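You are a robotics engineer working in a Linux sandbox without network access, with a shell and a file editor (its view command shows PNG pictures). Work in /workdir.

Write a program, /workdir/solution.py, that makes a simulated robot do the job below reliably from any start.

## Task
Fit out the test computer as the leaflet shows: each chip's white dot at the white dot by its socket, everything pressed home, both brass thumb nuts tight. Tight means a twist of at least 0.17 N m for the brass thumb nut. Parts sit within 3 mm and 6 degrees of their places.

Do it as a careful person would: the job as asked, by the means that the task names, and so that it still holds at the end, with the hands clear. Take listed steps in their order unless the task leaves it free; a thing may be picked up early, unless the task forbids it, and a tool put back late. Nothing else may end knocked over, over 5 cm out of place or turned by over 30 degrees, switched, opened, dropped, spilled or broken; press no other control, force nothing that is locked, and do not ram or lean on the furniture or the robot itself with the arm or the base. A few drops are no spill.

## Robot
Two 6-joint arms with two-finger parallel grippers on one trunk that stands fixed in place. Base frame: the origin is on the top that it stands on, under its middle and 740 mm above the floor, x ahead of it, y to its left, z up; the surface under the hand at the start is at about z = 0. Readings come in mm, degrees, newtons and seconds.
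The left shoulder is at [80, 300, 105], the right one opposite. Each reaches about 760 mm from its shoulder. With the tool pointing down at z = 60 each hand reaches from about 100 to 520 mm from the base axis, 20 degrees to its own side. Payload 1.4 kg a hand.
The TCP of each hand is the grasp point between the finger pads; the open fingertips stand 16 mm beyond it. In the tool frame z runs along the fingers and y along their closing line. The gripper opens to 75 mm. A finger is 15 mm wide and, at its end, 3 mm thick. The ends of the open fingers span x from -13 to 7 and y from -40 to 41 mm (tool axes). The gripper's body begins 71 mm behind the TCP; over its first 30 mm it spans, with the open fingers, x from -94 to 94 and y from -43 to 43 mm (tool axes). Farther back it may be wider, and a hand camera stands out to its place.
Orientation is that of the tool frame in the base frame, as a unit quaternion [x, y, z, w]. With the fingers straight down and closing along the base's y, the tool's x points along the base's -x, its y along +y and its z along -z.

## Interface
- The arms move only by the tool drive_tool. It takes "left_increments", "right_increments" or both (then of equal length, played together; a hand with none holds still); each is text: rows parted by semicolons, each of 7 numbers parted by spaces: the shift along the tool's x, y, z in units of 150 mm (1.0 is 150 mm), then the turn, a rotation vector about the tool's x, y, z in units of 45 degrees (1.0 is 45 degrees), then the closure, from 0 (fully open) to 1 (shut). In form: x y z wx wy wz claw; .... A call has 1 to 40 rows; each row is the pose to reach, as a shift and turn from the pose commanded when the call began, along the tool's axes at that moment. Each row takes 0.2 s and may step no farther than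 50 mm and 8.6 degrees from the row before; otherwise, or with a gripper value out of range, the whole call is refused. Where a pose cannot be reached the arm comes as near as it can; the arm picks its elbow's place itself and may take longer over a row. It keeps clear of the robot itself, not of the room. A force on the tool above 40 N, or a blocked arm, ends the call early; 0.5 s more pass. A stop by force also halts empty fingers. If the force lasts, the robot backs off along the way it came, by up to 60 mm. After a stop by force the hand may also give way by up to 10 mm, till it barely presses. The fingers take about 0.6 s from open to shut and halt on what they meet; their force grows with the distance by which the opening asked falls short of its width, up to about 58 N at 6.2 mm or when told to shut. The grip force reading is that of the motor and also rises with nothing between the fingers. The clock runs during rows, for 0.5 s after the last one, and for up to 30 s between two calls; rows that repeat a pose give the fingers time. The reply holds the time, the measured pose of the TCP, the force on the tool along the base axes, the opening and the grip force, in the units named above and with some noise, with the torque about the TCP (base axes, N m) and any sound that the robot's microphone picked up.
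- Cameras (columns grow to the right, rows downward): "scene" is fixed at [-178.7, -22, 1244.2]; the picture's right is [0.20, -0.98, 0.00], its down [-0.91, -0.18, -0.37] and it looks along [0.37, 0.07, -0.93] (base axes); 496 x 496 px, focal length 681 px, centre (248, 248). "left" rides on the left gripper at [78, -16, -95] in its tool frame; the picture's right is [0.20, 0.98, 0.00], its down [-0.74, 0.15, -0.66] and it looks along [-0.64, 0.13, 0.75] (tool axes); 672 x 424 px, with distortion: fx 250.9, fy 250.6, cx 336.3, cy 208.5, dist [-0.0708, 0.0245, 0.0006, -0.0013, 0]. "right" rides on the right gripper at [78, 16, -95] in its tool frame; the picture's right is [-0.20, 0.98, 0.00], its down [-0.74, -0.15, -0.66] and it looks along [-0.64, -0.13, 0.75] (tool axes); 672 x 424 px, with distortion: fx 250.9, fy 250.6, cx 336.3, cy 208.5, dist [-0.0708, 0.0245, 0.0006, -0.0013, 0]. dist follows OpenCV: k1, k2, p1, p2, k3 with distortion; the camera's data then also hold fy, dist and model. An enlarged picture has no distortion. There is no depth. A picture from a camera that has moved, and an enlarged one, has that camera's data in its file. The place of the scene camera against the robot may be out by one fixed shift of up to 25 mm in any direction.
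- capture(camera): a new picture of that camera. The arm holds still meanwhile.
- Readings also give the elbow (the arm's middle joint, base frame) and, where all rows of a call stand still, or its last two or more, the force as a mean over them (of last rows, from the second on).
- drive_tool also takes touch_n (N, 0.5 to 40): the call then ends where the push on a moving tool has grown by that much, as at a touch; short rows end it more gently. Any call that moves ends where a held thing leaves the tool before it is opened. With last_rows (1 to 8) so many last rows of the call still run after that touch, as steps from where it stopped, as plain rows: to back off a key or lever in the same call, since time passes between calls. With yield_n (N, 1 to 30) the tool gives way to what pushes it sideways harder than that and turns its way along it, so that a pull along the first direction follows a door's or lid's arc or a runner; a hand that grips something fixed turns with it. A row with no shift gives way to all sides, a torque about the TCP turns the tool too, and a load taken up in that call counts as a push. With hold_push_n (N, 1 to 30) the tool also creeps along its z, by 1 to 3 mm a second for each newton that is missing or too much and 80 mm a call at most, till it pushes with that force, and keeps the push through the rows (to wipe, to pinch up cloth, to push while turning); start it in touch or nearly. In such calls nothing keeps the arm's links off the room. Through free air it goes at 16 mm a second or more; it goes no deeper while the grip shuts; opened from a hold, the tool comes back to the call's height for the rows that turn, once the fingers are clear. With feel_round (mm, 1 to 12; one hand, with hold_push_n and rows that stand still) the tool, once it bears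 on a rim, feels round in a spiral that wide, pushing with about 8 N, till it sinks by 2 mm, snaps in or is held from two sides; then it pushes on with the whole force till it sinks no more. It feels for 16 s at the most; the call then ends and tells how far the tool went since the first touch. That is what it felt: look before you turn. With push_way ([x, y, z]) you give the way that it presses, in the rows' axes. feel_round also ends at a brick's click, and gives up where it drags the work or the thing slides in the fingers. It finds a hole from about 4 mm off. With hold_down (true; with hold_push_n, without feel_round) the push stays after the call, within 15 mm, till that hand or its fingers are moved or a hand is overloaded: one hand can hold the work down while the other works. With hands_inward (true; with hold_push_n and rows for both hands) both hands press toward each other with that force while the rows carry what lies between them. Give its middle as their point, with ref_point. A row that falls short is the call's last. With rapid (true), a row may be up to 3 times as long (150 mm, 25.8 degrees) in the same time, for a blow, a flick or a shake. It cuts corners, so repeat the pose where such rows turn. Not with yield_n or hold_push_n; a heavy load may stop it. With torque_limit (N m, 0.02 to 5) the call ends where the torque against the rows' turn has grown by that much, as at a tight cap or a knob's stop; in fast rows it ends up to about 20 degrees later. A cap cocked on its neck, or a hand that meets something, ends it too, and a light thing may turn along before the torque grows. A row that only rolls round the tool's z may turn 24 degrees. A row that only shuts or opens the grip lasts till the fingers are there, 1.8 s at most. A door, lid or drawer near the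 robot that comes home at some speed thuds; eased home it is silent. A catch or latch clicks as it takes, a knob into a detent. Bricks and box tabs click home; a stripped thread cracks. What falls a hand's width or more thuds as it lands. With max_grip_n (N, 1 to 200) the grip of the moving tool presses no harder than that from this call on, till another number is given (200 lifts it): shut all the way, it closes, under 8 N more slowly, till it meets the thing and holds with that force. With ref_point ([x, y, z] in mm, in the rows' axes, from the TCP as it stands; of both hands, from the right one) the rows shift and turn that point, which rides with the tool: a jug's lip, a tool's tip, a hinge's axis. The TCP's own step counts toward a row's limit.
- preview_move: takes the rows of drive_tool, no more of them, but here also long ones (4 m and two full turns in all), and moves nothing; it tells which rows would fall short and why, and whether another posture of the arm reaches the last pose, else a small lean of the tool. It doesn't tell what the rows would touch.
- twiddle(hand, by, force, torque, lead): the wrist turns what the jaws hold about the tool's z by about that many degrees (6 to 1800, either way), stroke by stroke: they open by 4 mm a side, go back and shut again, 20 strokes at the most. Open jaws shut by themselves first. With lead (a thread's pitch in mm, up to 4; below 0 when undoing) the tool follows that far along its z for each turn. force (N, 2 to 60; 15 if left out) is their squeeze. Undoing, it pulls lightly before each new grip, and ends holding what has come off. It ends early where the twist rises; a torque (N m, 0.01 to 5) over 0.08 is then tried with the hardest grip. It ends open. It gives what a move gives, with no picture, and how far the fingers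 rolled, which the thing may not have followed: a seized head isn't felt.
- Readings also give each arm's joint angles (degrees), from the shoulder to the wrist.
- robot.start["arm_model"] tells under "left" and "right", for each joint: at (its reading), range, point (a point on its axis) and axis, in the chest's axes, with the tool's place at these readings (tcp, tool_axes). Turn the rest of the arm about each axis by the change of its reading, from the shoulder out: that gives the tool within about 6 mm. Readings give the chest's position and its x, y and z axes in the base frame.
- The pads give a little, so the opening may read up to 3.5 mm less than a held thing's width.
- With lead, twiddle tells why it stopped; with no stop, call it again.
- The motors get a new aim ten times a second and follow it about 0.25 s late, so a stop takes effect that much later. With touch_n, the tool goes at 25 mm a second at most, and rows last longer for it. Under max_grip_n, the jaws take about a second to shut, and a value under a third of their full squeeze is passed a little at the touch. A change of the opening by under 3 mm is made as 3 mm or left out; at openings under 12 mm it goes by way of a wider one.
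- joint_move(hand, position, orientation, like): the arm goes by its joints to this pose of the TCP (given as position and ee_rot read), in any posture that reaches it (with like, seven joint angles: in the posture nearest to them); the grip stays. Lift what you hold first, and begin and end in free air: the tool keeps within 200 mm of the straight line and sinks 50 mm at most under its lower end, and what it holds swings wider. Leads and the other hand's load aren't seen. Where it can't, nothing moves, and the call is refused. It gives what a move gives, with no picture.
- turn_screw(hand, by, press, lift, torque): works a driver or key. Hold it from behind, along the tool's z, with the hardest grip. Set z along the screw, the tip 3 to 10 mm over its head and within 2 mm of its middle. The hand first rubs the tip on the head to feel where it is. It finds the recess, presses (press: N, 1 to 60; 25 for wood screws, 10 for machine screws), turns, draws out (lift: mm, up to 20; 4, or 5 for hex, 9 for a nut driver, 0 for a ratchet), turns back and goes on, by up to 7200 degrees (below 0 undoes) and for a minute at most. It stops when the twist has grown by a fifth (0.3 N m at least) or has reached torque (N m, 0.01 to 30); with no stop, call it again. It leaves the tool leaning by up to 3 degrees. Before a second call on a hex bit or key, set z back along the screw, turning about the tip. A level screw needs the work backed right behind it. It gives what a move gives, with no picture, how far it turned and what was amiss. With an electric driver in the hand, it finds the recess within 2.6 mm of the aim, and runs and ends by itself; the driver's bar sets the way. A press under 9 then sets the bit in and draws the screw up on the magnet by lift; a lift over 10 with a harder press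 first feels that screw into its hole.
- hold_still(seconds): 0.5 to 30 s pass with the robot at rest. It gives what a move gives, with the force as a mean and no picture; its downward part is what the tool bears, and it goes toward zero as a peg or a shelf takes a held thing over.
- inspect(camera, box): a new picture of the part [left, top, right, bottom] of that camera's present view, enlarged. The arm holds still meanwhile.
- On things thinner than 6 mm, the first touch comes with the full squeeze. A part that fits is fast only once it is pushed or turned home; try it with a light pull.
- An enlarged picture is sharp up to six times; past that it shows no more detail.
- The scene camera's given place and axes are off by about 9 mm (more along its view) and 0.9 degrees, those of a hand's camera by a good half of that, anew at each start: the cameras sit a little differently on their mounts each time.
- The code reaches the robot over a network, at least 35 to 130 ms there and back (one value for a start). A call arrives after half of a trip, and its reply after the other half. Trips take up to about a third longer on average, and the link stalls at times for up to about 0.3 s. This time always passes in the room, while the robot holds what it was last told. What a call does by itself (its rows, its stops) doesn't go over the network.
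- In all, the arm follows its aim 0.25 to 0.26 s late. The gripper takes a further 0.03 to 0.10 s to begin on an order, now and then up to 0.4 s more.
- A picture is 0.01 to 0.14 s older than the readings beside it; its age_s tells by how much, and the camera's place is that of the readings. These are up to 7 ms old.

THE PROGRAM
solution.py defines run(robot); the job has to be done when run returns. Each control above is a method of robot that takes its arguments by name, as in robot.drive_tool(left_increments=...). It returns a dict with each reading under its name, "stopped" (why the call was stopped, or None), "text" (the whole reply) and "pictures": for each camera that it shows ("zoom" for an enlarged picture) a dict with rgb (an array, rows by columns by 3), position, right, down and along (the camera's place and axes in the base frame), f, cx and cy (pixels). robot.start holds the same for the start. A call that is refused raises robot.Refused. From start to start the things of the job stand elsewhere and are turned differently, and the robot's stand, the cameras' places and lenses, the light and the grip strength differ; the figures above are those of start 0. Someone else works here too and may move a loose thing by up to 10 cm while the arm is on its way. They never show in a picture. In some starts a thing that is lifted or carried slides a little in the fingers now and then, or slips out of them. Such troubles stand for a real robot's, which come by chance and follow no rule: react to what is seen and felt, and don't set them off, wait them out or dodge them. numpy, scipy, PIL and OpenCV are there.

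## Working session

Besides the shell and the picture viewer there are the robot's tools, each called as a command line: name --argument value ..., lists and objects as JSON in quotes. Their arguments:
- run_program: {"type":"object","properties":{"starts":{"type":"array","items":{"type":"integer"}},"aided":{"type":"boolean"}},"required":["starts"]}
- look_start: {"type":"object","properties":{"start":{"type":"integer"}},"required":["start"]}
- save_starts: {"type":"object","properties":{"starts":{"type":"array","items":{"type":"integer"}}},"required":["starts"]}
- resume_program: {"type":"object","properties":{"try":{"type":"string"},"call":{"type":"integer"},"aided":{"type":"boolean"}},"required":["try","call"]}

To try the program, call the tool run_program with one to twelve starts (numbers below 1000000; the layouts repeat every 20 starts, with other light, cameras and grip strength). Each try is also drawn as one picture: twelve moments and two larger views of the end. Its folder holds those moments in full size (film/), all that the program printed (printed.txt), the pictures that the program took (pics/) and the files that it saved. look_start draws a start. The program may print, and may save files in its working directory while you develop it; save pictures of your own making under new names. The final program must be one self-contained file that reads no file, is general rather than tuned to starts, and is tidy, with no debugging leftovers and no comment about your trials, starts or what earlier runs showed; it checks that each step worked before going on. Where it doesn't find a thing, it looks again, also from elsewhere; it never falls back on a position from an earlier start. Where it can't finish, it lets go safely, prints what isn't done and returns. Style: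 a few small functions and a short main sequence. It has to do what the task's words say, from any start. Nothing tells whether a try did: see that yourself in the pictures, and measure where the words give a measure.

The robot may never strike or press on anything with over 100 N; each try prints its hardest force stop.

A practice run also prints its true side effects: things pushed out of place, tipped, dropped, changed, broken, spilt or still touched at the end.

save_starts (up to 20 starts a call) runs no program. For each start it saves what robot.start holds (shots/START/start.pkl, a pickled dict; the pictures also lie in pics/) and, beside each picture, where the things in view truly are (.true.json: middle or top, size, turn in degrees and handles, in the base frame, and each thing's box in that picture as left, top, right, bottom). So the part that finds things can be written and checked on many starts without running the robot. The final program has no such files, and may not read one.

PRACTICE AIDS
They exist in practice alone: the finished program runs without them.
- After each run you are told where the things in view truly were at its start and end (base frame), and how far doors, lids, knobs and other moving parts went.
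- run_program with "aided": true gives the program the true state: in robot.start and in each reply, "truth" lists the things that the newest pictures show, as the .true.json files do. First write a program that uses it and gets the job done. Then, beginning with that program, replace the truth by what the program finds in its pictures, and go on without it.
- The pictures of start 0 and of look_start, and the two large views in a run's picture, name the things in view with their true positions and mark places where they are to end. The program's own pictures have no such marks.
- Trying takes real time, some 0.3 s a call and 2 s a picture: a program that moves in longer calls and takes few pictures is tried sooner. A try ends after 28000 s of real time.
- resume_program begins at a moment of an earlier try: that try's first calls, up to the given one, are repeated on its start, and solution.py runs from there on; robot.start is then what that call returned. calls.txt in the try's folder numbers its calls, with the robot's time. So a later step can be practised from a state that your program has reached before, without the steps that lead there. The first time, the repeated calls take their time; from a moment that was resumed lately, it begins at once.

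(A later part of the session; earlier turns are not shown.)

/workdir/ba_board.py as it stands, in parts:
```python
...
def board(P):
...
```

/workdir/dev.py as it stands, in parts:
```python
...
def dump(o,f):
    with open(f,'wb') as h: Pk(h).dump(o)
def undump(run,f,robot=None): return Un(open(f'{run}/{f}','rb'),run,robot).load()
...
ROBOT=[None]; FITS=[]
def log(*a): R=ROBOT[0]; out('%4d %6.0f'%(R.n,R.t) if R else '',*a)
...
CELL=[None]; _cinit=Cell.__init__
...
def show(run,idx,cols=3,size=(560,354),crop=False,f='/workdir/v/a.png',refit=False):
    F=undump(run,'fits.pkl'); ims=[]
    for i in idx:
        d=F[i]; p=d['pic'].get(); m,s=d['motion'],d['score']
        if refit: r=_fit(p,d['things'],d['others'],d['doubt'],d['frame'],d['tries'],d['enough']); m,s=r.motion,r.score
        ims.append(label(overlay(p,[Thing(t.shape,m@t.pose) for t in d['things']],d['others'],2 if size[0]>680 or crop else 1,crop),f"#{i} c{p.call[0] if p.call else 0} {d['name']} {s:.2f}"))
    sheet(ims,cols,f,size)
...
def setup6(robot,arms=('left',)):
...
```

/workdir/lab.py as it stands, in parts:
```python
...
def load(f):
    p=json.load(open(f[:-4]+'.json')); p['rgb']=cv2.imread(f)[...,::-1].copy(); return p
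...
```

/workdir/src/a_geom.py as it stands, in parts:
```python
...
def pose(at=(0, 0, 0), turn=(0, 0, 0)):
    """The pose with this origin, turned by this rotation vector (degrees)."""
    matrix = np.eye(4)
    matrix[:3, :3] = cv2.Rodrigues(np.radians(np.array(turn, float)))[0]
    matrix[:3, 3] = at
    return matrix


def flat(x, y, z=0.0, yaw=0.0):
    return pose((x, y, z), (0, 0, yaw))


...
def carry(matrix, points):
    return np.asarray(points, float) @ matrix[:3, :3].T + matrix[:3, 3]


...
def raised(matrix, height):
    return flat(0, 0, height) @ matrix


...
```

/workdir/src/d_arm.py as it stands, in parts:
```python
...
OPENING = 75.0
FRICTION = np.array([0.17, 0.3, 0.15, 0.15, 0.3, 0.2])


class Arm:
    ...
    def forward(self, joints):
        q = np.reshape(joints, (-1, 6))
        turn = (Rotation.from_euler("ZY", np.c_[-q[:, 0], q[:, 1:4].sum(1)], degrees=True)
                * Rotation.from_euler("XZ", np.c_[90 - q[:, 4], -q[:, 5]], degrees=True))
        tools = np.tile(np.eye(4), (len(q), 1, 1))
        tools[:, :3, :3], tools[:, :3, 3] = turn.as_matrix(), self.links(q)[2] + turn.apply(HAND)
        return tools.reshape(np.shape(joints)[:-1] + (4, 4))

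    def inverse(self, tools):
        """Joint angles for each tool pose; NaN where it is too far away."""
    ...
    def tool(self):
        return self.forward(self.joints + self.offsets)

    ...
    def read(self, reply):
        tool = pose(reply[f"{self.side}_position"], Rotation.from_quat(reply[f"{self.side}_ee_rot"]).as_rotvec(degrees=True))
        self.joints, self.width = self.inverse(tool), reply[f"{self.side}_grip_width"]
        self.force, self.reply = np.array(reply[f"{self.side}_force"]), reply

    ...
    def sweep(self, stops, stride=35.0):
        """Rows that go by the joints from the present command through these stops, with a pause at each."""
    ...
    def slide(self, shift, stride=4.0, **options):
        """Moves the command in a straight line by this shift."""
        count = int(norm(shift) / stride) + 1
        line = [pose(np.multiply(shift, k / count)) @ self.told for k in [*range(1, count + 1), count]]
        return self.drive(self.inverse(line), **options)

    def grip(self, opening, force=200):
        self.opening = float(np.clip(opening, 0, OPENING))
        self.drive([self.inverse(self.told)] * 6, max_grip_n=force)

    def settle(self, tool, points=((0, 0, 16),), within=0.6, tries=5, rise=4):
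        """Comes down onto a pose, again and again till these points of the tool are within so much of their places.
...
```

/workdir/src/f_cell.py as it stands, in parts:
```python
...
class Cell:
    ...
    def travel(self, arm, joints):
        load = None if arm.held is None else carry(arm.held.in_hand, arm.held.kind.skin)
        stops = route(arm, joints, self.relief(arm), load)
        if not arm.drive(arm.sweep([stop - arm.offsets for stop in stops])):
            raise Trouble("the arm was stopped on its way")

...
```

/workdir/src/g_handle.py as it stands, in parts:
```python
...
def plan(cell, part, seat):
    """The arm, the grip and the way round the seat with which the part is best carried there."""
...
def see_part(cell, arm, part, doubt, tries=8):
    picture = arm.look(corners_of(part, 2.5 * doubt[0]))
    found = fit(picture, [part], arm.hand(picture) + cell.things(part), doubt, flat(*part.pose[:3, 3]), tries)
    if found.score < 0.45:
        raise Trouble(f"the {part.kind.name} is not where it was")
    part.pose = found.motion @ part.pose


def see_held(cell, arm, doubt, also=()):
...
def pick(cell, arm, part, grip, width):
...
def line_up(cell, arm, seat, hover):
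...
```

```bash
cd /workdir; cat dev.py core.py solution.py; ls runs/017_start6 runs/017_start6/film | head -50
```

```text
"""development harness: wraps the robot, logs every fit"""
import core, io, traceback
from core import *
G=core.__dict__
def shape_names():
    return _shape_names()
@functools.cache
def _shape_names():
    N={}
    for k,v in G.items():
        if isinstance(v,(Shape,G.get('Kind',Shape))): N[id(v)]=(k,)
        if hasattr(v,'shape') and isinstance(v.shape,Shape): N[id(v.shape)]=(k,'shape')
        if k in('FINGERS','CARDS'):
            for kk,vv in (v.items() if isinstance(v,dict) else enumerate(v)):
                N[id(vv)]=(k,'[]',kk)
                if hasattr(vv,'shape'): N[id(vv.shape)]=(k,'[]s',kk)
    return N
class Pk(pickle.Pickler):
    def __init__(s,f): super().__init__(f); s.N=shape_names()
    def persistent_id(s,o):
        if isinstance(o,Robot): return ('robot',)
        if type(o).__name__=='Picture' and not getattr(o,'_raw',0): return ('pic',getattr(o,'call',0),getattr(o,'cam','left'),o.pose,o.given,getattr(o,'tint',1.0))
        return s.N.get(id(o))
class Un(pickle.Unpickler):
    def __init__(s,f,run,robot=None): super().__init__(f); s.run=run; s.robot=robot; s.cache={}
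    def persistent_load(s,p):
        if p[0]=='robot': return s.robot
        if p[0]=='pic': return LazyPic(s.run,*p[1:]) if s.robot is None else LazyPic(s.run,*p[1:]).get()
        v=G[p[0]]
        return v if len(p)==1 else v.shape if p[1]=='shape' else v[p[2]] if p[1]=='[]' else v[p[2]].shape
@functools.cache
def pic_index(run): return [(f[:-5]+'.png',json.load(open(f))) for f in sorted(glob.glob(f'{run}/pics/???_*.json')) if 'true' not in f]
def pic_file(run,cam,given,call):
    if not call: return f'{run}/pics/000_{cam}.png'
    L=[(f,d) for f,d in pic_index(run) if f.endswith(cam+'.png') and abs(np.array(d['position'])-given[:3,3]).max()<.01 and abs(np.array(d['along'])-given[:3,2]).max()<2e-4]
    if isinstance(call,tuple): L=[(f,d) for f,d in L if (d['f'],d['cx'],d['cy'],d.get('age_s'))==call[1:]]
    return L[0][0]
class LazyPic:
    def __init__(s,*a): s.a=a; s.call=a[1]
    def get(s):
        run,call,cam,P,given,tint=s.a; f=pic_file(run,cam,given,call)
        d=json.load(open(f[:-4]+'.json')); d['rgb']=cv2.imread(f)[...,::-1].copy(); p=Picture(d,tint); p.pose,p.given=P,given; p.call,p.cam,p.tint=call,cam,tint; return p
def dump(o,f):
    with open(f,'wb') as h: Pk(h).dump(o)
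def undump(run,f,robot=None): return Un(open(f'{run}/{f}','rb'),run,robot).load()
class Robot:
    def __init__(s,r): s.r=r; s.start=r.start; s.Refused=r.Refused; s.n=0; s.p=0; s.t=0; s.real=0; s.truth=r.start.get('truth')
    def __getattr__(s,name):
        def call(**kw):
            t=time.time(); s.n+=1; s.p+=1+(name=='inspect'); o=getattr(s.r,name)(**kw); s.real+=time.time()-t; s.t=o.get('t',s.t); s.last=o
            for c,p in o.get('pictures',{}).items(): p['call'],p['cam']=(s.n,p['f'],p['cx'],p['cy'],p.get('age_s')),c
            if o.get('truth'): s.truth=o['truth']
            if o.get('stopped') or 'out of reach' in o.get('text','') or (name in ('twiddle',) or 'feel_round' in kw) or 'ound' in o.get('text',''):
                log('  REPLY',name,{k:v for k,v in kw.items() if 'incr' not in k},'|',o.get('stopped'),'|',' / '.join(l for l in o['text'].split('\n') if not any(l.strip().startswith(w) for w in SKIP))[:420])
            return o
        return call
SKIP=('t:','left_','right_','chest','stopped')
ROBOT=[None]; FITS=[]
def log(*a): R=ROBOT[0]; out('%4d %6.0f'%(R.n,R.t) if R else '',*a)
G['log']=log
_init=Picture.__init__
def init(s,data,tint=1.0):
    _init(s,data,tint); s.call=data.get('call',0); s.cam=data.get('cam','scene' if data['rgb'].shape[1]==496 else 'left'); s.tint=tint
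Picture.__init__=init
_fit=fit
def name_of(t): return getattr(getattr(t,'kind',None),'name',None) or (shape_names().get(id(t.shape)) or ('?',))[0]
def fit(picture,things,others,doubt,frame=None,tries=1,enough=0.75):
    t=time.time(); f=_fit(picture,things,others,doubt,frame,tries,enough)
    if ROBOT[0]:
        cp=lambda L:[Thing(x.shape,x.pose.copy()) for x in L]
        FITS.append(dict(pic=picture,things=cp(things),others=cp(others),doubt=doubt,frame=frame,tries=tries,enough=enough,motion=f.motion,score=f.score,count=f.count,name=name_of(things[0]),by=sys._getframe(1).f_code.co_name))
        log('   fit#%d'%(len(FITS)-1),FITS[-1]['by'],FITS[-1]['name'],'%.2f n=%d'%(f.score,f.count),gap(things[0].pose,f.motion@things[0].pose).round(1),'%.1fs'%(time.time()-t))
        FITS[-1]['pic']=light(picture)
    return f
def light(p):
    q=Picture.__new__(Picture); q.__dict__={k:v for k,v in p.__dict__.items() if k not in('log','rgb')}; return q
G['fit']=fit
CELL=[None]; _cinit=Cell.__init__
def cinit(s,*a): _cinit(s,*a); CELL[0]=s
Cell.__init__=cinit
_route=route
def route(arm,goal,relief,load=None):
    try: return _route(arm,goal,relief,load)
    except Trouble: log('NO ROUTE',arm.side,arm.joints+arm.offsets,goal); raise
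G['route']=route
def harness(robot,body):
    R=ROBOT[0]=Robot(robot); t=time.time(); c=time.process_time()
    try: body(R)
    except Exception: s=traceback.format_exc(); log(s); print(s[-700:])
    finally:
        dump(FITS,'fits.pkl'); dump(CELL[0],'cell.pkl'); print('calls',R.n,'robot s %.0f real %.0f (in calls %.0f) cpu %.0f'%(R.t,time.time()-t,R.real,time.process_time()-c))
def show(run,idx,cols=3,size=(560,354),crop=False,f='/workdir/v/a.png',refit=False):
    F=undump(run,'fits.pkl'); ims=[]
    for i in idx:
        d=F[i]; p=d['pic'].get(); m,s=d['motion'],d['score']
        if refit: r=_fit(p,d['things'],d['others'],d['doubt'],d['frame'],d['tries'],d['enough']); m,s=r.motion,r.score
        ims.append(label(overlay(p,[Thing(t.shape,m@t.pose) for t in d['things']],d['others'],2 if size[0]>680 or crop else 1,crop),f"#{i} c{p.call[0] if p.call else 0} {d['name']} {s:.2f}"))
    sheet(ims,cols,f,size)
def true_pose(t):
    c=np.array(t['centre']); return flat(c[0],c[1],t['foot_top_z'][0],t['yaw'])
KINDS={'processor chip':PROCESSOR,'video chip':VIDEO,'test rom chip':ROM,'clock chip':CLOCK,'heat sink':SINK,'blade fuse':FUSE,'memory module':MEMORY,'red plug-in card':CARDS[0],'yellow plug-in card':CARDS[1],'blue plug-in card':CARDS[2],'card clamp bar':BAR,'brass thumb nut':NUT}
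def setup6(robot,arms=('left',)):
    cell=Cell(robot); cell.board.pose=find_board(cell.scene,[],(300,100),450,(10,10,.3,.1,.1,4))[1]
    for arm in cell.arms:
        if arm.side in arms:
            cell.calibrate(arm)
            if len(arms)>1: park(cell,arm)
    C=cell.board.pose@inv(flat(315,30,0,-90))@flat(0,2)
    cell.holders=[Thing(TRAY,C@flat(248,262,0,-93)@flat(6.5,23.7)),Thing(RACK,C@flat(240,-208,0,-89)@flat(2.5,0))]
    L=[(PROCESSOR,flat(203,226,11.6,-93)),(VIDEO,flat(295,262,11.6,87)),(ROM,flat(251,290,11.6,-93)),(ROM,flat(207,300,11.6,87)),(CLOCK,flat(248,222,11.6,-93)),(SINK,flat(459,330,0,49)),(BAR,flat(451,63,0,92)),(NUT,flat(456,-52)),(NUT,flat(434,-195))]
    L+=[(FUSE,flat(x,y,2.3,a)@pose(turn=(90,0,0))@flat(0,0,-9.4)) for x,y,a in ((151,112,65),(147,27,143))]+[(MEMORY,flat(146+28*k,-208,7.5,-89)) for k in range(4)]+[(CARDS[k],flat(x,-207,7.5,-89)) for k,x in ((0,266),(2,300),(1,334))]
    cell.parts=[Part(k,C@T) for k,T in L]; return cell
def park(cell,arm): cell.travel(arm,np.array([0,-20,85,70,90,0.]))
import glob,os,sys
exec(compile(''.join(open(f).read() for f in sorted(glob.glob('/workdir/src/[a-z]_*.py'))),'/workdir/all.py','exec'))
import pickle,json,time
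np.set_printoptions(precision=2,suppress=True,linewidth=200)
def loadpic(f):
    p=json.load(open(f[:-4]+'.json')); p['rgb']=cv2.imread(f)[...,::-1].copy(); return mkpic(p)
def mkpic(p):
    p=dict(p)
    if 'dist' in p:
        K=np.array([[p['f'],0,p['cx']-.5],[0,p['fy'],p['cy']-.5],[0,0,1]]);K2=K.copy();K2[1,1]=p['f']
        p['rgb']=cv2.undistort(p['rgb'],K,np.array(p['dist']),None,K2)
    return Picture(p)
def overlay(pic,things,others=[],s=1,crop=False,im=None):
    if im is None: im=cv2.resize(pic.rgb[...,::-1],None,fx=s,fy=s,interpolation=cv2.INTER_CUBIC)
    e=visible_edges(pic,things,others,1500)
    if len(e.points):
        px,n,off,st=edge_evidence(pic,e,e.points,e.tangents,1)
        for (u,v),g in zip(px,st.max(1)):
            u,v=int((u+.5)*s),int((v+.5)*s); im[v:v+1+(s>1),u:u+1+(s>1)]=(0,255,255) if g>0.2 else (0,0,255)
        if crop:
            a=np.maximum((px.min(0)-25)*s,0).astype(int);b=((px.max(0)+25)*s).astype(int); im=im[a[1]:b[1],a[0]:b[0]]
    return im
def sheet(ims,cols,f='/workdir/v/a.png',size=None):
    if size: ims=[cv2.resize(i,None,fx=min(size[0]/i.shape[1],size[1]/i.shape[0]),fy=min(size[0]/i.shape[1],size[1]/i.shape[0]),interpolation=cv2.INTER_AREA) for i in ims]
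    H=max(i.shape[0] for i in ims);W=max(i.shape[1] for i in ims)
    M=np.zeros((-(-len(ims)//cols)*H,cols*W,3),np.uint8)
    for k,i in enumerate(ims):
        r,c=divmod(k,cols); M[r*H:r*H+i.shape[0],c*W:c*W+i.shape[1]]=i
    cv2.imwrite(f,M)
def label(im,t):
    im=np.ascontiguousarray(im); cv2.putText(im,t,(3,14),0,0.5,(0,0,0),3); cv2.putText(im,t,(3,14),0,0.5,(255,255,255),1); return im
def out(*a): print(*a,file=open('log.txt','a'))
import sys; sys.path.insert(0,'/workdir')
from dev import *
def body(robot):
    cell=setup6(robot)
    for pi,si in ((2,2),(1,1),(4,4),(0,0)):
        part=cell.parts[pi]; seat=cell.board.pose@SEATS[si][1]; arm,grip,w,seat=plan(cell,part,seat); log('PLAN',part.kind.name,arm.side,gap(np.eye(4),grip))
        pick(cell,arm,part,grip,w); log('width',arm.width,arm.reply['left_grasp_force'])
        line_up(cell,arm,seat,part.kind.depth+1.5); around=carry(seat, list(itertools.product((-45, 45), (-30, 30), (0,)))); z0=arm.tool
        for k in range(5):
            arm.slide((0,0,-2)); log('down',gap(z0,arm.tool),arm.force)
        see_held(cell,arm,(1,0.5,1.5,1,3,1),around); log('left',gap(part.pose,seat))
        arm.grip(w+8); arm.slide((0,0,25)); arm.held=None
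        see_part(cell,arm,part,(1,1,1,1,1,1)); log('after',gap(part.pose,seat))
def run(robot): harness(robot,body)
runs/017_start6:
calls.txt
cell.pkl
film
film.png
fits.pkl
log.txt
pics
printed.txt
solution.py

runs/017_start6/film:
00_0s.png
01_25s.png
02_47s.png
03_67s.png
04_89s.png
05_107s.png
06_120s.png
07_147s.png
08_177s.png
09_209s.png
10_246s.png
11_278s.png
```

View /workdir/start0/pics/000_scene.png

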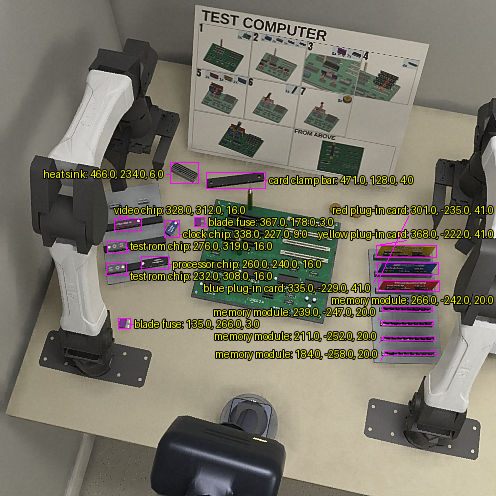

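```bash
cd /workdir; python -c "
from dev import *
show('runs/017_start6',[27,29,30,46,55,58],cols=2,size=(672,424))"
```

```text
(no output)
```

View /workdir/v/a.png

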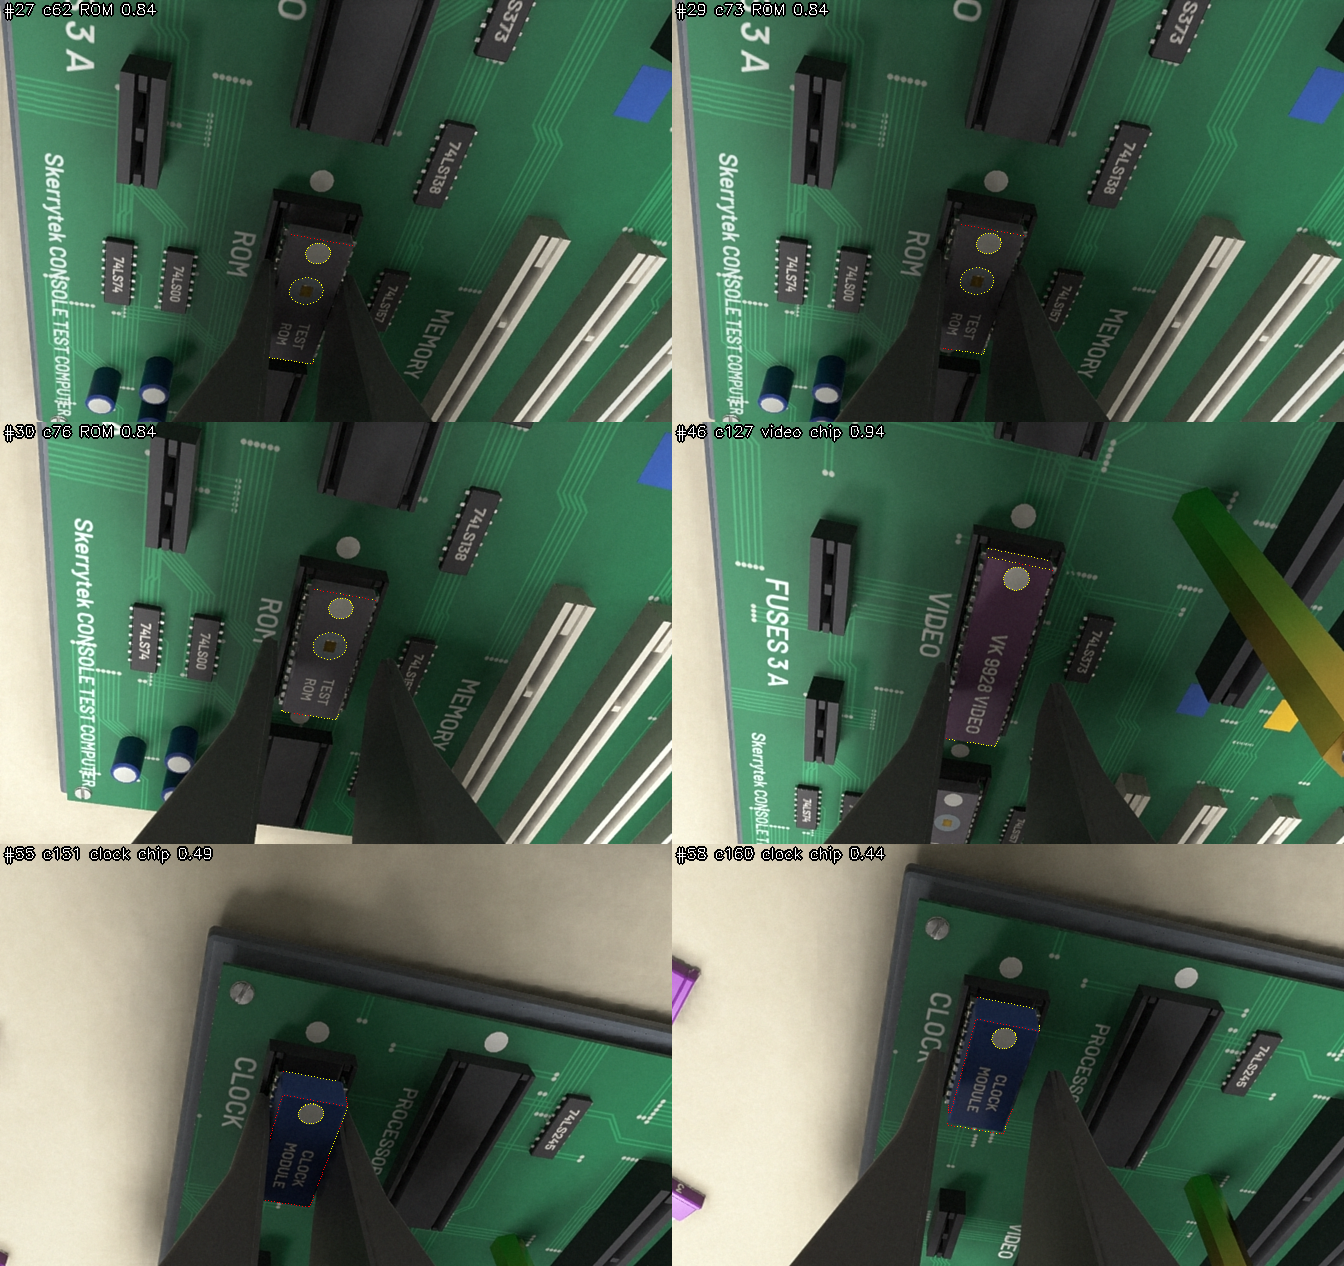

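```bash
cd /workdir; python -c "
import json
for t in json.load(open('shots/6/pics/000_scene.true.json')): print(t)
" | cut -c1-260; cat runs/017_start6/printed.txt | tail -30; sed -n 60,75p runs/017_start6/calls.txt | cut -c1-200
```

```text
time_s
things
Traceback (most recent call last):
  File "/workdir/dev.py", line 88, in harness
    try: body(R)
         ~~~~^^^
  File "solution.py", line 13, in body
    see_part(cell,arm,part,(1,1,1,1,1,1)); log('after',gap(part.pose,seat))
    ~~~~~~~~^^^^^^^^^^^^^^^^^^^^^^^^^^^^^
  File "/workdir/all.py", line 868, in see_part
core.Trouble: the clock chip is not where it was

calls 160 robot s 278 real 122 (in calls 108) cpu 14
60 115.2 s drive_tool
61 117.2 s drive_tool
62 117.3 s inspect
63 119.5 s drive_tool
64 121.5 s drive_tool
65 123.5 s drive_tool
66 125.5 s drive_tool
67 127.4 s drive_tool
68 128.4 s drive_tool
69 129.4 s drive_tool
70 130.4 s drive_tool
71 131.3 s drive_tool
72 132.3 s drive_tool
73 132.4 s inspect
74 135.1 s drive_tool
75 137.3 s drive_tool
```

```bash
cd /workdir; python -c "
import json
for t in json.load(open('shots/6/pics/000_scene.true.json'))['things']: print(t)
" | cut -c1-260
```

```text
{'name': 'card clamp bar', 'centre': [451.0, 63.0, 4.0], 'size': [18.0, 118.0, 8.0], 'yaw': 2.0, 'tilt': 0, 'foot_top_z': [0.0, 8.0], 'box': [200, 114, 263, 126]}
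{'name': 'processor chip', 'centre': [203.0, 226.0, 16.0], 'size': [51.0, 16.0, 8.0], 'yaw': -93.0, 'tilt': 0, 'foot_top_z': [12.0, 20.0], 'box': [119, 241, 148, 252]}
{'name': 'video chip', 'centre': [295.0, 262.0, 16.0], 'size': [51.0, 16.0, 8.0], 'yaw': 87.0, 'tilt': 0, 'foot_top_z': [12.0, 20.0], 'box': [102, 189, 132, 201]}
{'name': 'test rom chip', 'centre': [207.0, 300.0, 16.0], 'size': [36.0, 16.0, 8.0], 'yaw': 87.0, 'tilt': 0, 'foot_top_z': [12.0, 20.0], 'box': [82, 237, 103, 248]}
{'name': 'test rom chip', 'centre': [251.0, 290.0, 16.0], 'size': [36.0, 16.0, 8.0], 'yaw': -93.0, 'tilt': 0, 'foot_top_z': [12.0, 20.0], 'box': [89, 213, 110, 223]}
{'name': 'clock chip', 'centre': [248.0, 222.0, 18.0], 'size': [30.0, 16.0, 13.0], 'yaw': -93.0, 'tilt': 0, 'foot_top_z': [12.0, 25.0], 'box': [127, 217, 146, 227]}
{'name': 'heat sink', 'centre': [459.0, 330.0, 6.0], 'size': [54.0, 19.0, 13.0], 'yaw': 49.0, 'tilt': 0, 'foot_top_z': [0.0, 13.0], 'box': [83, 106, 103, 122]}
{'name': 'blade fuse', 'centre': [147.0, 27.0, 3.0], 'size': [19.0, 5.0, 19.0], 'yaw': 143.0, 'tilt': 90, 'foot_top_z': [0.0, 5.0], 'box': [235, 276, 249, 289]}
{'name': 'blade fuse', 'centre': [151.0, 112.0, 3.0], 'size': [19.0, 5.0, 19.0], 'yaw': 65.0, 'tilt': 90, 'foot_top_z': [0.0, 5.0], 'box': [190, 272, 203, 285]}
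{'name': 'memory module', 'centre': [146.0, -208.0, 20.0], 'size': [89.0, 4.0, 24.0], 'yaw': -89.0, 'tilt': 2, 'foot_top_z': [7.0, 32.0], 'box': [349, 288, 401, 292]}
{'name': 'memory module', 'centre': [174.0, -208.0, 20.0], 'size': [89.0, 4.0, 24.0], 'yaw': -89.0, 'tilt': 2, 'foot_top_z': [7.0, 32.0], 'box': [350, 272, 401, 277]}
{'name': 'memory module', 'centre': [202.0, -208.0, 20.0], 'size': [89.0, 4.0, 24.0], 'yaw': -89.0, 'tilt': 2, 'foot_top_z': [7.0, 32.0], 'box': [349, 257, 401, 261]}
{'name': 'memory module', 'centre': [230.0, -208.0, 20.0], 'size': [89.0, 4.0, 24.0], 'yaw': -89.0, 'tilt': 2, 'foot_top_z': [7.0, 32.0], 'box': [350, 241, 402, 246]}
{'name': 'blue plug-in card', 'centre': [300.0, -207.0, 41.0], 'size': [100.0, 4.0, 68.0], 'yaw': -89.0, 'tilt': 1, 'foot_top_z': [7.0, 75.0], 'box': [348, 198, 413, 206]}
{'name': 'yellow plug-in card', 'centre': [334.0, -207.0, 41.0], 'size': [100.0, 4.0, 68.0], 'yaw': -89.0, 'tilt': 1, 'foot_top_z': [7.0, 75.0], 'box': [349, 178, 413, 188]}
{'name': 'red plug-in card', 'centre': [266.0, -207.0, 41.0], 'size': [100.0, 4.0, 68.0], 'yaw': -89.0, 'tilt': 1, 'foot_top_z': [7.0, 75.0], 'box': [348, 217, 412, 225]}
```

```bash
cd /workdir; python - <<'E'
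import re
s=open('dev.py').read()
s=s.replace("def harness(robot,body):","""DRIVES=[]; _drive=Arm.drive
def drive(s,path,**kw):
    ok=_drive(s,path,**kw); DRIVES.append(dict(n=ROBOT[0].n,side=s.side,told=s.inverse(s.told),joints=s.joints,force=s.force,torque=np.array(s.reply[s.side+'_wrist_torque']),kw=kw,ok=ok,offsets=s.offsets.copy())); return ok
Arm.drive=drive
def truth(name):
    return [(t['centre'],t['foot_top_z'],t['yaw'],t['tilt']) for t in (ROBOT[0].truth or []) if name in t['name']]
def checkpoint(): dump(CELL[0],'cell_%d.pkl'%ROBOT[0].n); log('CHECKPOINT')
def harness(robot,body):""")
s=s.replace("dump(FITS,'fits.pkl');","dump(FITS,'fits.pkl'); dump(DRIVES,'drives.pkl');")
open('dev.py','w').write(s)
E
cat > solution.py <<'E'
import sys; sys.path.insert(0,'/workdir')
from dev import *
def body(robot):
    cell=setup6(robot); arm=cell.arms[0]
    arm.grip(0,10)
    for u,v,z in ((-60,-150,0),(-170,60,0),(30,-92,PCB)):
        T=cell.board.pose@flat(u,v,z+16+6,0)@pose(turn=(0,180,0))
        T=flat(*T[:3,3])@pose(turn=(0,180,0))
        cell.travel(arm,arm.inverse(raised(T,15))); arm.settle(T,tries=1); zs=[]
        for k in range(8):
            arm.slide((0,0,-2.5)); zs.append((carry(arm.tool,[(7,0,16),(-5,0,16)])[:,2].min()-z,arm.force[2]))
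        log('touch',u,v,np.array(zs).T.round(1).tolist()); arm.slide((0,0,45))
    for pi,si in ((2,2),(1,1)):
        part=cell.parts[pi]; seat=cell.board.pose@SEATS[si][1]; arm,grip,w,seat=plan(cell,part,seat); log('PLAN',part.kind.name,arm.side,gap(np.eye(4),grip))
        pick(cell,arm,part,grip,w)
        line_up(cell,arm,seat,part.kind.depth+4); around=carry(seat, list(itertools.product((-45, 45), (-30, 30), (0,)))); z0=arm.tool; checkpoint()
        for k in range(14 if pi==2 else 2):
            arm.slide((0,0,-3)); log('down',gap(z0,arm.tool),arm.force)
        if pi==1:
            for n in (6,12,18,25):
                arm.read(robot.drive_tool(left_increments=';'.join(['0 0 0 0 0 0 1']*12),hold_push_n=n)); log('push',n,gap(z0,arm.tool),arm.force,arm.reply['text'][-300:].replace('\n','/'))
            arm.told=arm.forward(arm.joints)
        see_held(cell,arm,(1,0.5,2.5,1,3,1),around); log('left',gap(part.pose,seat),truth('rom' if pi==2 else 'video'))
        if pi==2: arm.drive(arm.sweep([arm.joints]))
        else: arm.slide((0,0,0)); log('still',gap(z0,arm.tool),arm.force)
        arm.grip(w+8); arm.slide((0,0,25)); arm.held=None; log('up',gap(z0,arm.tool),arm.force)
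        see_part(cell,arm,part,(1,1,1,1,1,1)); log('after',gap(part.pose,seat),truth('rom' if pi==2 else 'video'))
def run(robot): harness(robot,body)
E
```

```text
(no output)
```

run_program --starts '[6]' --aided true

```text
start 6: the program ran to its end; ended at 230 s after 130 calls; force stops 0; side effects: pc base is still touched; picture: runs/018_start6/film.png
truly, at the start (base frame, mm): card clamp bar middle [451.0, 63.0, 4.0], turned 2.0 degrees; processor chip middle [203.0, 226.0, 16.0], turned -93.0 degrees; video chip middle [295.0, 262.0, 16.0], turned 87.0 degrees; test rom chip middle [207.0, 300.0, 16.0], turned 87.0 degrees; test rom chip middle [251.0, 290.0, 16.0], turned -93.0 degrees; clock chip middle [248.0, 222.0, 18.0], turned -93.0 degrees; heat sink middle [459.0, 330.0, 6.0], turned 49.0 degrees; blade fuse middle [147.0, 27.0, 3.0], turned 143.0 degrees; blade fuse middle [151.0, 112.0, 3.0], turned 65.0 degrees; memory module middle [146.0, -208.0, 20.0], turned -89.0 degrees; memory module middle [174.0, -208.0, 20.0], turned -89.0 degrees; memory module middle [202.0, -208.0, 20.0], turned -89.0 degrees; memory module middle [230.0, -208.0, 20.0], turned -89.0 degrees; blue plug-in card middle [300.0, -207.0, 41.0], turned -89.0 degrees; yellow plug-in card middle [334.0, -207.0, 41.0], turned -89.0 degrees; red plug-in card middle [266.0, -207.0, 41.0], turned -89.0 degrees
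truly, at the end (base frame, mm): card clamp bar middle [451.0, 63.0, 4.0], turned 2.0 degrees; video chip middle [277.0, 46.0, 21.0], turned -90.0 degrees; test rom chip middle [277.0, -16.0, 21.0], turned -90.0 degrees; heat sink middle [459.0, 330.0, 6.0], turned 49.0 degrees; blade fuse middle [147.0, 27.0, 3.0], turned 143.0 degrees; blade fuse middle [151.0, 112.0, 3.0], turned 65.0 degrees; memory module middle [146.0, -208.0, 20.0], turned -89.0 degrees; memory module middle [174.0, -208.0, 20.0], turned -89.0 degrees; memory module middle [202.0, -208.0, 20.0], turned -89.0 degrees; memory module middle [230.0, -208.0, 20.0], turned -89.0 degrees; blue plug-in card middle [300.0, -207.0, 41.0], turned -89.0 degrees; yellow plug-in card middle [334.0, -207.0, 41.0], turned -89.0 degrees; red plug-in card middle [266.0, -207.0, 41.0], turned -89.0 degrees; brass thumb nut middle [456.0, -52.0, 7.0], turned -144.0 degrees; brass thumb nut middle [434.0, -195.0, 7.0], turned -156.0 degrees; test computer board middle [315.0, 30.0, 51.0], turned -90.0 degrees
calls 130 robot s 230 real 90 (in calls 80) cpu 11
```

```bash
cd /workdir; grep -v 'fit#' runs/018_start6/log.txt | cut -c1-420
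```

```text
  39     84 touch -60 -150 [[2.4, 1.1, 1.0, 1.0, 0.9, 0.7, 0.7, 0.6], [1.3, 2.4, 4.8, 4.9, 7.5, 10.2, 12.1, 14.8]]
  50    100 touch -170 60 [[4.1, 4.0, 3.9, 3.8, 3.7, 3.7, 3.7, 3.6], [0.9, 2.9, 5.0, 5.5, 6.6, 7.3, 9.2, 11.8]]
  61    118 touch 30 -92 [[4.9, 3.0, 1.5, 1.4, 1.4, 1.2, 1.2, 1.1], [2.2, 1.9, 2.3, 4.6, 6.9, 7.8, 8.5, 10.5]]
  62    121 PLAN ROM left [  1.    0.   18.5   0.  180.    0. ]
  74    142 miss [ -2.27   0.39 -13.2    0.76   0.35  -0.05] in hand [   1.04   -0.16   17.89    0.33 -179.28   -0.61]
  78    148 miss [-0.01  0.4  -0.65  0.09 -0.14  0.08] in hand [   1.15   -0.14   17.8     0.11 -179.13   -0.67]
  78    148 CHECKPOINT
  79    150 down [-0.71  1.52 -3.54  0.49  0.15  0.01] [-1.3  1.2  0.5]
  80    151 down [-0.41  1.12 -4.55  0.49  0.15  0.01] [ 0.5 -0.4  3.3]
  81    152 down [-0.41  1.21 -4.72  0.24  0.08  0.  ] [ 1.8 -3.1  5.1]
  82    153 down [-0.41  1.21 -4.92  0.24  0.08  0.  ] [ 1.9 -3.   6.1]
  83    154 down [-0.5   1.3  -5.   -0.   -0.16  0.  ] [ 1.4 -3.5  7.2]
  84    155 down [-0.5   1.2  -4.9  -0.   -0.16  0.  ] [ 1.4 -5.7  9.5]
  85    156 down [-0.59  1.29 -4.87 -0.33 -0.32 -0.  ] [ 0.8 -2.1  8.8]
  86    157 down [-0.7   1.29 -4.97 -0.33 -0.32 -0.  ] [ 2.  -3.3 11.3]
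  87    158 down [-0.49  1.38 -4.95 -0.58 -0.56 -0.01] [ 0.2 -3.8 11.5]
  88    159 down [-0.69  1.28 -5.25 -0.58 -0.56 -0.01] [ 1.  -3.  13.5]
  89    160 down [-0.69  1.28 -5.35 -0.58 -0.56 -0.01] [ 2.2 -3.7 15.2]
  90    160 down [-0.89  1.28 -5.33 -0.74 -0.55 -0.01] [ 1.  -3.7 16.6]
  91    162 down [-0.99  1.27 -5.42 -0.82 -0.63 -0.01] [ 1.2 -3.4 17.2]
  92    162 down [-0.99  1.27 -5.52 -0.9  -0.71 -0.01] [ 1.6 -3.  19. ]
  93    162 left [ 0.31 -1.38 -4.08  0.93  0.69 -0.01] [([207.0, 300.0, 16.0], [12.0, 20.0], 87.0, 0), ([277.0, -16.0, 22.0], [17.0, 26.0], -90.0, 3)]
  96    168 up [-1.08  1.65 14.76 -0.58 -0.72 -0.09] [-0.4  0.4 -1.3]
  97    168 after [ 0.44 -0.69 -4.24 -0.94  0.46  0.38] [([207.0, 300.0, 16.0], [12.0, 20.0], 87.0, 0), ([277.0, -16.0, 21.0], [17.0, 25.0], -90.0, 0)]
  97    168 PLAN video chip left [  1.    0.   18.5   0.  180.    0. ]
 109    196 miss [ -1.4    0.28 -12.42   0.06   0.21  -0.39] in hand [  0.65  -0.18  17.35   0.88 179.83  -0.62]
 112    200 miss [-0.23 -0.38  0.34  0.37  0.14  0.33] in hand [  0.57  -0.16  17.4    0.8  179.73  -0.42]
 116    206 miss [ 0.3   0.7   0.49  0.22 -0.14 -0.02] in hand [  0.5   -0.15  17.48   0.83 179.6   -0.41]
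 119    210 miss [ 0.12  0.05 -0.14  0.01 -0.03  0.  ] in hand [  0.41  -0.12  17.57   0.79 179.55  -0.47]
 119    210 CHECKPOINT
 120    211 down [-0.72  0.72 -3.22  0.24  0.08 -0.16] [-0.2 -0.6  0.3]
 121    212 down [-0.41  0.72 -3.63  0.24  0.07 -0.16] [ 0.1 -1.5  1.8]
 122    215 push 6 [-0.41  0.71 -4.32  0.16 -0.   -0.16] [ 0.3 -3.2  7.4] width: 75.0/right_grasp_force: 0.1/right_joint angles: [0.4, 25.9, 0.0, 73.5, 81.8, 89.8, 0.4]/right_elbow: [195.0, -299.0, 342.0]/left joints allow a turn about the tool's z of: [80.0, -160.0]/chest position: [-0.1, -0.2, 104.8]/chest axes: [[1.0, 0.0, 0.0001], [0.0, 1.0, 0.0], [-0.0001, 0.0, 1.0]]
 123    218 push 12 [-0.6   0.59 -4.65 -0.58 -0.55 -0.09] [ 0.7 -2.5 13. ] width: 75.0/right_grasp_force: 0.0/right_joint angles: [0.4, 25.9, 0.0, 73.5, 81.8, 89.8, 0.4]/right_elbow: [195.0, -299.0, 342.0]/left joints allow a turn about the tool's z of: [80.0, -160.0]/chest position: [-0.1, -0.2, 104.8]/chest axes: [[1.0, 0.0, 0.0001], [0.0, 1.0, 0.0], [-0.0001, 0.0, 1.0]]
 124    221 push 18 [-0.69  0.58 -5.03 -0.83 -0.79 -0.09] [-0.2 -2.2 18. ] width: 75.0/right_grasp_force: 0.0/right_joint angles: [0.4, 25.9, 0.0, 73.5, 81.8, 89.8, 0.4]/right_elbow: [195.0, -299.0, 342.0]/left joints allow a turn about the tool's z of: [80.0, -160.0]/chest position: [-0.1, -0.2, 104.8]/chest axes: [[1.0, 0.0, 0.0002], [0.0, 1.0, 0.0], [-0.0002, 0.0, 1.0]]
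 125    224 push 25 [-1.19  0.67 -5.31 -1.08 -1.02 -0.1 ] [-1.  -4.1 25.4] width: 75.0/right_grasp_force: 0.0/right_joint angles: [0.4, 25.9, 0.0, 73.5, 81.8, 89.8, 0.4]/right_elbow: [195.0, -299.0, 342.0]/left joints allow a turn about the tool's z of: [80.0, -160.0]/chest position: [-0.1, -0.2, 104.8]/chest axes: [[1.0, 0.0, 0.0002], [0.0, 1.0, 0.0], [-0.0002, 0.0, 1.0]]
 126    224 left [ 0.3  -0.88 -3.86  0.76  1.06  0.16] [([277.0, 46.0, 22.0], [16.0, 27.0], -91.0, 2)]
 127    225 still [-1.19  0.67 -5.31 -1.08 -1.02 -0.1 ] [-0.5 -3.5 24.1]
 129    230 up [ 2.53  0.77 -4.67 -1.02 -2.24 -0.11] [-3.   3.   9.4]
 130    230 after [ 0.24 -0.87 -2.96 -1.32  0.89 -0.1 ] [([277.0, 46.0, 21.0], [17.0, 25.0], -90.0, 0)]
```

```bash
cd /workdir; cat > t14.py <<'E'
from dev import *
run='runs/018_start6'; D=undump(run,'drives.pkl'); cell=undump(run,'cell.pkl'); arm=cell.arms[0]
def jac(q):
    T=arm.forward(q); return np.array([gap(T,arm.forward(q+e*1e-3))/1e-3 for e in np.eye(6)]).T  # per degree: mm, deg
X=[];Y=[]
for d in D:
    if 30<d['n']<=92 :
        J=jac(d['joints']); J=np.r_[J[:3]/1000*180/np.pi,J[3:]]
        tau=J.T@np.r_[d['force'],d['torque']]; dq=d['told']-d['joints']
        if abs(dq).max()>1: X.append(dq);Y.append(tau); print(d['n'],dq,tau,d['force'],d['torque'])
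X=np.array(X);Y=np.array(Y)
print([ (np.polyfit(X[:,i],Y[:,i],1)*[57.3,1]).round(2) for i in range(6)])
E
python t14.py
```

```text
35 [-0.2   0.75  0.93 -1.63 -0.34 -0.12] [ 0.16 -0.97 -0.92  0.2  -0.23  0.01] [-0.5 -0.5  4.9] [0.08 0.02 0.  ]
36 [-0.32  1.08  1.21 -2.17 -0.43 -0.25] [ 0.15 -1.56 -1.38  0.29 -0.3   0.02] [-0.7 -0.2  7.5] [ 0.02 -0.03  0.02]
37 [-0.15  1.36  1.46 -2.66 -0.12 -0.07] [-0.18 -2.11 -1.93  0.37 -0.19 -0.05] [ 0.6  0.6 10.2] [ 0.01  0.03 -0.01]
38 [-0.09  1.59  1.84 -3.33 -0.02 -0.01] [-0.42 -2.47 -2.12  0.55 -0.06 -0.07] [ 1.1  1.6 12.1] [0.02 0.01 0.02]
39 [-0.09  1.88  2.15 -3.93 -0.02 -0.01] [-0.28 -3.07 -2.83  0.51 -0.27  0.02] [ 0.7  0.6 14.8] [0.05 0.   0.07]
45 [-0.34  0.86  0.57 -1.05 -0.49 -0.42] [ 0.14 -1.59 -1.02  0.18 -0.06  0.04] [ 0.  -0.5  5. ] [ 0.05 -0.02  0.02]
46 [-0.34  1.04  0.87 -1.53 -0.49 -0.42] [ 0.04 -1.78 -1.4   0.01 -0.04  0.02] [ 1.1 -0.5  5.5] [0.04 0.04 0.01]
47 [-0.34  1.22  1.17 -2.02 -0.49 -0.42] [-0.18 -2.25 -2.15 -0.34  0.03  0.02] [ 2.9 -0.4  6.6] [0.02 0.06 0.02]
48 [-0.27  1.44  1.43 -2.54 -0.24 -0.36] [-0.   -2.14 -0.85  0.76 -0.03 -0.02] [-1.7  0.5  7.3] [0.02 0.   0.01]
49 [-0.23  1.83  1.49 -2.77 -0.3  -0.2 ] [ 0.   -2.98 -2.29  0.05 -0.09  0.01] [ 1.6 -0.5  9.2] [-0.01  0.05  0.  ]
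50 [-0.2   2.05  1.75 -3.21 -0.19 -0.17] [-0.16 -3.82 -2.89  0.1  -0.02  0.02] [ 2.  -0.2 11.8] [0.02 0.05 0.03]
58 [-0.28  0.88  1.19 -1.29 -0.21 -0.21] [-0.12 -2.28 -1.98 -0.18 -0.1   0.05] [ 1.2 -1.4  6.9] [ 0.11 -0.03  0.  ]
59 [-0.18  1.02  1.5  -1.78  0.05 -0.1 ] [-0.18 -2.52 -1.98 -0.01 -0.16  0.05] [ 1.  -0.8  7.8] [0.08 0.02 0.02]
60 [-0.19  1.41  1.54 -1.95  0.09  0.  ] [ 0.12 -2.69 -2.14  0.02 -0.29  0.07] [ 0.4 -1.5  8.5] [0.16 0.03 0.01]
61 [-0.18  1.68  1.72 -2.31  0.15  0.02] [-0.2  -3.46 -2.91 -0.2  -0.23  0.08] [ 1.6 -1.7 10.5] [0.1  0.   0.01]
81 [-0.13  0.57  0.84 -1.19 -0.25 -0.24] [ 0.07 -2.02 -2.02 -0.6   0.13 -0.04] [ 1.8 -3.1  5.1] [0.06 0.04 0.05]
82 [-0.13  0.7   1.28 -1.76 -0.25 -0.24] [ 0.03 -2.37 -2.2  -0.54  0.18 -0.06] [ 1.9 -3.   6.1] [0.07 0.05 0.04]
83 [-0.16  1.21  1.16 -1.82 -0.33 -0.27] [ 0.34 -2.74 -2.46 -0.51  0.11 -0.08] [ 1.4 -3.5  7.2] [0.11 0.06 0.  ]
84 [-0.17  1.35  1.66 -2.46 -0.33 -0.28] [ 0.79 -3.7  -3.48 -0.88 -0.05 -0.05] [ 1.4 -5.7  9.5] [0.09 0.1  0.04]
85 [-0.16  1.91  1.52 -2.51 -0.29 -0.27] [ 0.2  -3.18 -2.35 -0.07  0.17 -0.03] [ 0.8 -2.1  8.8] [0.13 0.1  0.02]
86 [-0.17  2.08  1.91 -3.07 -0.29 -0.28] [ 0.07 -4.19 -3.34 -0.36  0.24 -0.07] [ 2.  -3.3 11.3] [0.11 0.16 0.04]
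87 [-0.17  2.59  1.84 -3.17 -0.37 -0.27] [ 0.73 -4.21 -3.25 -0.24 -0.03  0.01] [ 0.2 -3.8 11.5] [0.13 0.15 0.05]
88 [-0.2   2.76  2.19 -3.69 -0.37 -0.3 ] [ 0.32 -4.93 -3.61 -0.12  0.19 -0.04] [ 1.  -3.  13.5] [0.11 0.17 0.03]
89 [-0.2   2.94  2.57 -4.26 -0.37 -0.3 ] [ 0.06 -5.6  -4.29 -0.33  0.37 -0.06] [ 2.2 -3.7 15.2] [0.15 0.16 0.07]
90 [-0.19  3.29  2.73 -4.63 -0.28 -0.29] [ 0.47 -6.06 -4.42 -0.13  0.16 -0.04] [ 1.  -3.7 16.6] [0.12 0.23 0.04]
91 [-0.21  3.61  2.91 -5.02 -0.31 -0.31] [ 0.31 -6.27 -4.51 -0.08  0.24 -0.02] [ 1.2 -3.4 17.2] [0.12 0.23 0.07]
92 [-0.22  3.92  3.1  -5.41 -0.34 -0.32] [ 0.14 -6.9  -4.86  0.01  0.34 -0.09] [ 1.6 -3.  19. ] [0.11 0.27 0.02]
[array([-9.21,  0.06]), array([-92.98,  -0.43]), array([-89.64,   0.  ]), array([-2.48, -0.17]), array([-28.16,  -0.12]), array([5.84, 0.01])]
```

```bash
cd /workdir; python - <<'E'
s=open('src/d_arm.py').read()
s=s.replace("FRICTION = np.array([0.17, 0.3, 0.15, 0.15, 0.3, 0.2])","FRICTION = np.array([0.17, 0.3, 0.15, 0.15, 0.3, 0.2])\nSTIFFNESS = np.array([85, 85, 85, 10, 10, 10]) * 1e3")
s=s.replace('''    def grip(self, opening, force=200):''','''    def strain(self, force, point):
        """By how much each joint has to be told beyond its place to exert this force at this point of the tool."""
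        places = self.forward(self.joints + self.offsets + np.r_[np.zeros((1, 6)), 1e-3 * np.eye(6)]) @ np.r_[point, 1]
        return np.degrees(np.degrees((places[1:, :3] - places[0, :3]) / 1e-3) @ force / STIFFNESS)

    def grip(self, opening, force=200):''')
open('src/d_arm.py','w').write(s)
E
cat > solution.py <<'E'
import sys; sys.path.insert(0,'/workdir')
from dev import *
def body(robot):
    cell=setup6(robot); arm=cell.arms[0]
    for pi,si in ((2,2),(1,1)):
        part=cell.parts[pi]; seat=cell.board.pose@SEATS[si][1]; arm,grip,w,seat=plan(cell,part,seat); name='rom' if pi==2 else 'video'
        pick(cell,arm,part,grip,w)
        line_up(cell,arm,seat,part.kind.depth+4); around=carry(seat, list(itertools.product((-45, 45), (-30, 30), (0,)))); z0=arm.tool
        arm.slide((0,0,-8)); arm.grip(w+8); arm.slide((0,0,33)); arm.held=None
        see_part(cell,arm,part,(1,1,1,1,1,1)); log('after',gap(part.pose,seat),truth(name))
        arm.grip(0,10); T=part.pose@flat(0,0,part.kind.height+16+4)@pose(turn=(0,180,0)); T[:3,:3]=z0[:3,:3]
        arm.settle(T,tries=2); arm.slide((0,0,-7)); z0=arm.tool; q0=arm.inverse(arm.told); checkpoint()
        for n in (0,4,8,12,16,20,25,30,35):
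            arm.drive(arm.sweep([q0+arm.strain((0,0,-n),(1,0,16))],4)); log('push',n,gap(z0,arm.tool),arm.force,arm.reply['left_wrist_torque'])
        arm.drive(arm.sweep([q0],10)); log('relaxed',gap(z0,arm.tool),arm.force); arm.slide((0,0,30)); arm.grip(30)
        see_part(cell,arm,part,(1,1,2,1,1,1)); log('pressed',gap(part.pose,seat),truth(name))
def run(robot): harness(robot,body)
E
```

```text
(no output)
```

run_program --starts '[6]' --aided true

```text
start 6: the program ran to its end; ended at 201 s after 110 calls; force stops 0; side effects: none; picture: runs/019_start6/film.png
truly, at the start (base frame, mm): card clamp bar middle [451.0, 63.0, 4.0], turned 2.0 degrees; processor chip middle [203.0, 226.0, 16.0], turned -93.0 degrees; video chip middle [295.0, 262.0, 16.0], turned 87.0 degrees; test rom chip middle [207.0, 300.0, 16.0], turned 87.0 degrees; test rom chip middle [251.0, 290.0, 16.0], turned -93.0 degrees; clock chip middle [248.0, 222.0, 18.0], turned -93.0 degrees; heat sink middle [459.0, 330.0, 6.0], turned 49.0 degrees; blade fuse middle [147.0, 27.0, 3.0], turned 143.0 degrees; blade fuse middle [151.0, 112.0, 3.0], turned 65.0 degrees; memory module middle [146.0, -208.0, 20.0], turned -89.0 degrees; memory module middle [174.0, -208.0, 20.0], turned -89.0 degrees; memory module middle [202.0, -208.0, 20.0], turned -89.0 degrees; memory module middle [230.0, -208.0, 20.0], turned -89.0 degrees; blue plug-in card middle [300.0, -207.0, 41.0], turned -89.0 degrees; yellow plug-in card middle [334.0, -207.0, 41.0], turned -89.0 degrees; red plug-in card middle [266.0, -207.0, 41.0], turned -89.0 degrees
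truly, at the end (base frame, mm): card clamp bar middle [451.0, 63.0, 4.0], turned 2.0 degrees; video chip middle [277.0, 46.0, 20.0], turned -90.0 degrees; test rom chip middle [277.0, -16.0, 20.0], turned -90.0 degrees; heat sink middle [459.0, 330.0, 6.0], turned 49.0 degrees; blade fuse middle [147.0, 27.0, 3.0], turned 143.0 degrees; blade fuse middle [151.0, 112.0, 3.0], turned 65.0 degrees; memory module middle [146.0, -208.0, 20.0], turned -89.0 degrees; memory module middle [174.0, -208.0, 20.0], turned -89.0 degrees; memory module middle [202.0, -208.0, 20.0], turned -89.0 degrees; memory module middle [230.0, -208.0, 20.0], turned -89.0 degrees; blue plug-in card middle [300.0, -207.0, 41.0], turned -89.0 degrees; yellow plug-in card middle [334.0, -207.0, 41.0], turned -89.0 degrees; red plug-in card middle [266.0, -207.0, 41.0], turned -89.0 degrees; brass thumb nut middle [456.0, -52.0, 7.0], turned -144.0 degrees; brass thumb nut middle [434.0, -195.0, 7.0], turned -156.0 degrees; test computer board middle [315.0, 30.0, 51.0], turned -90.0 degrees
calls 110 robot s 200 real 70 (in calls 60) cpu 10
```

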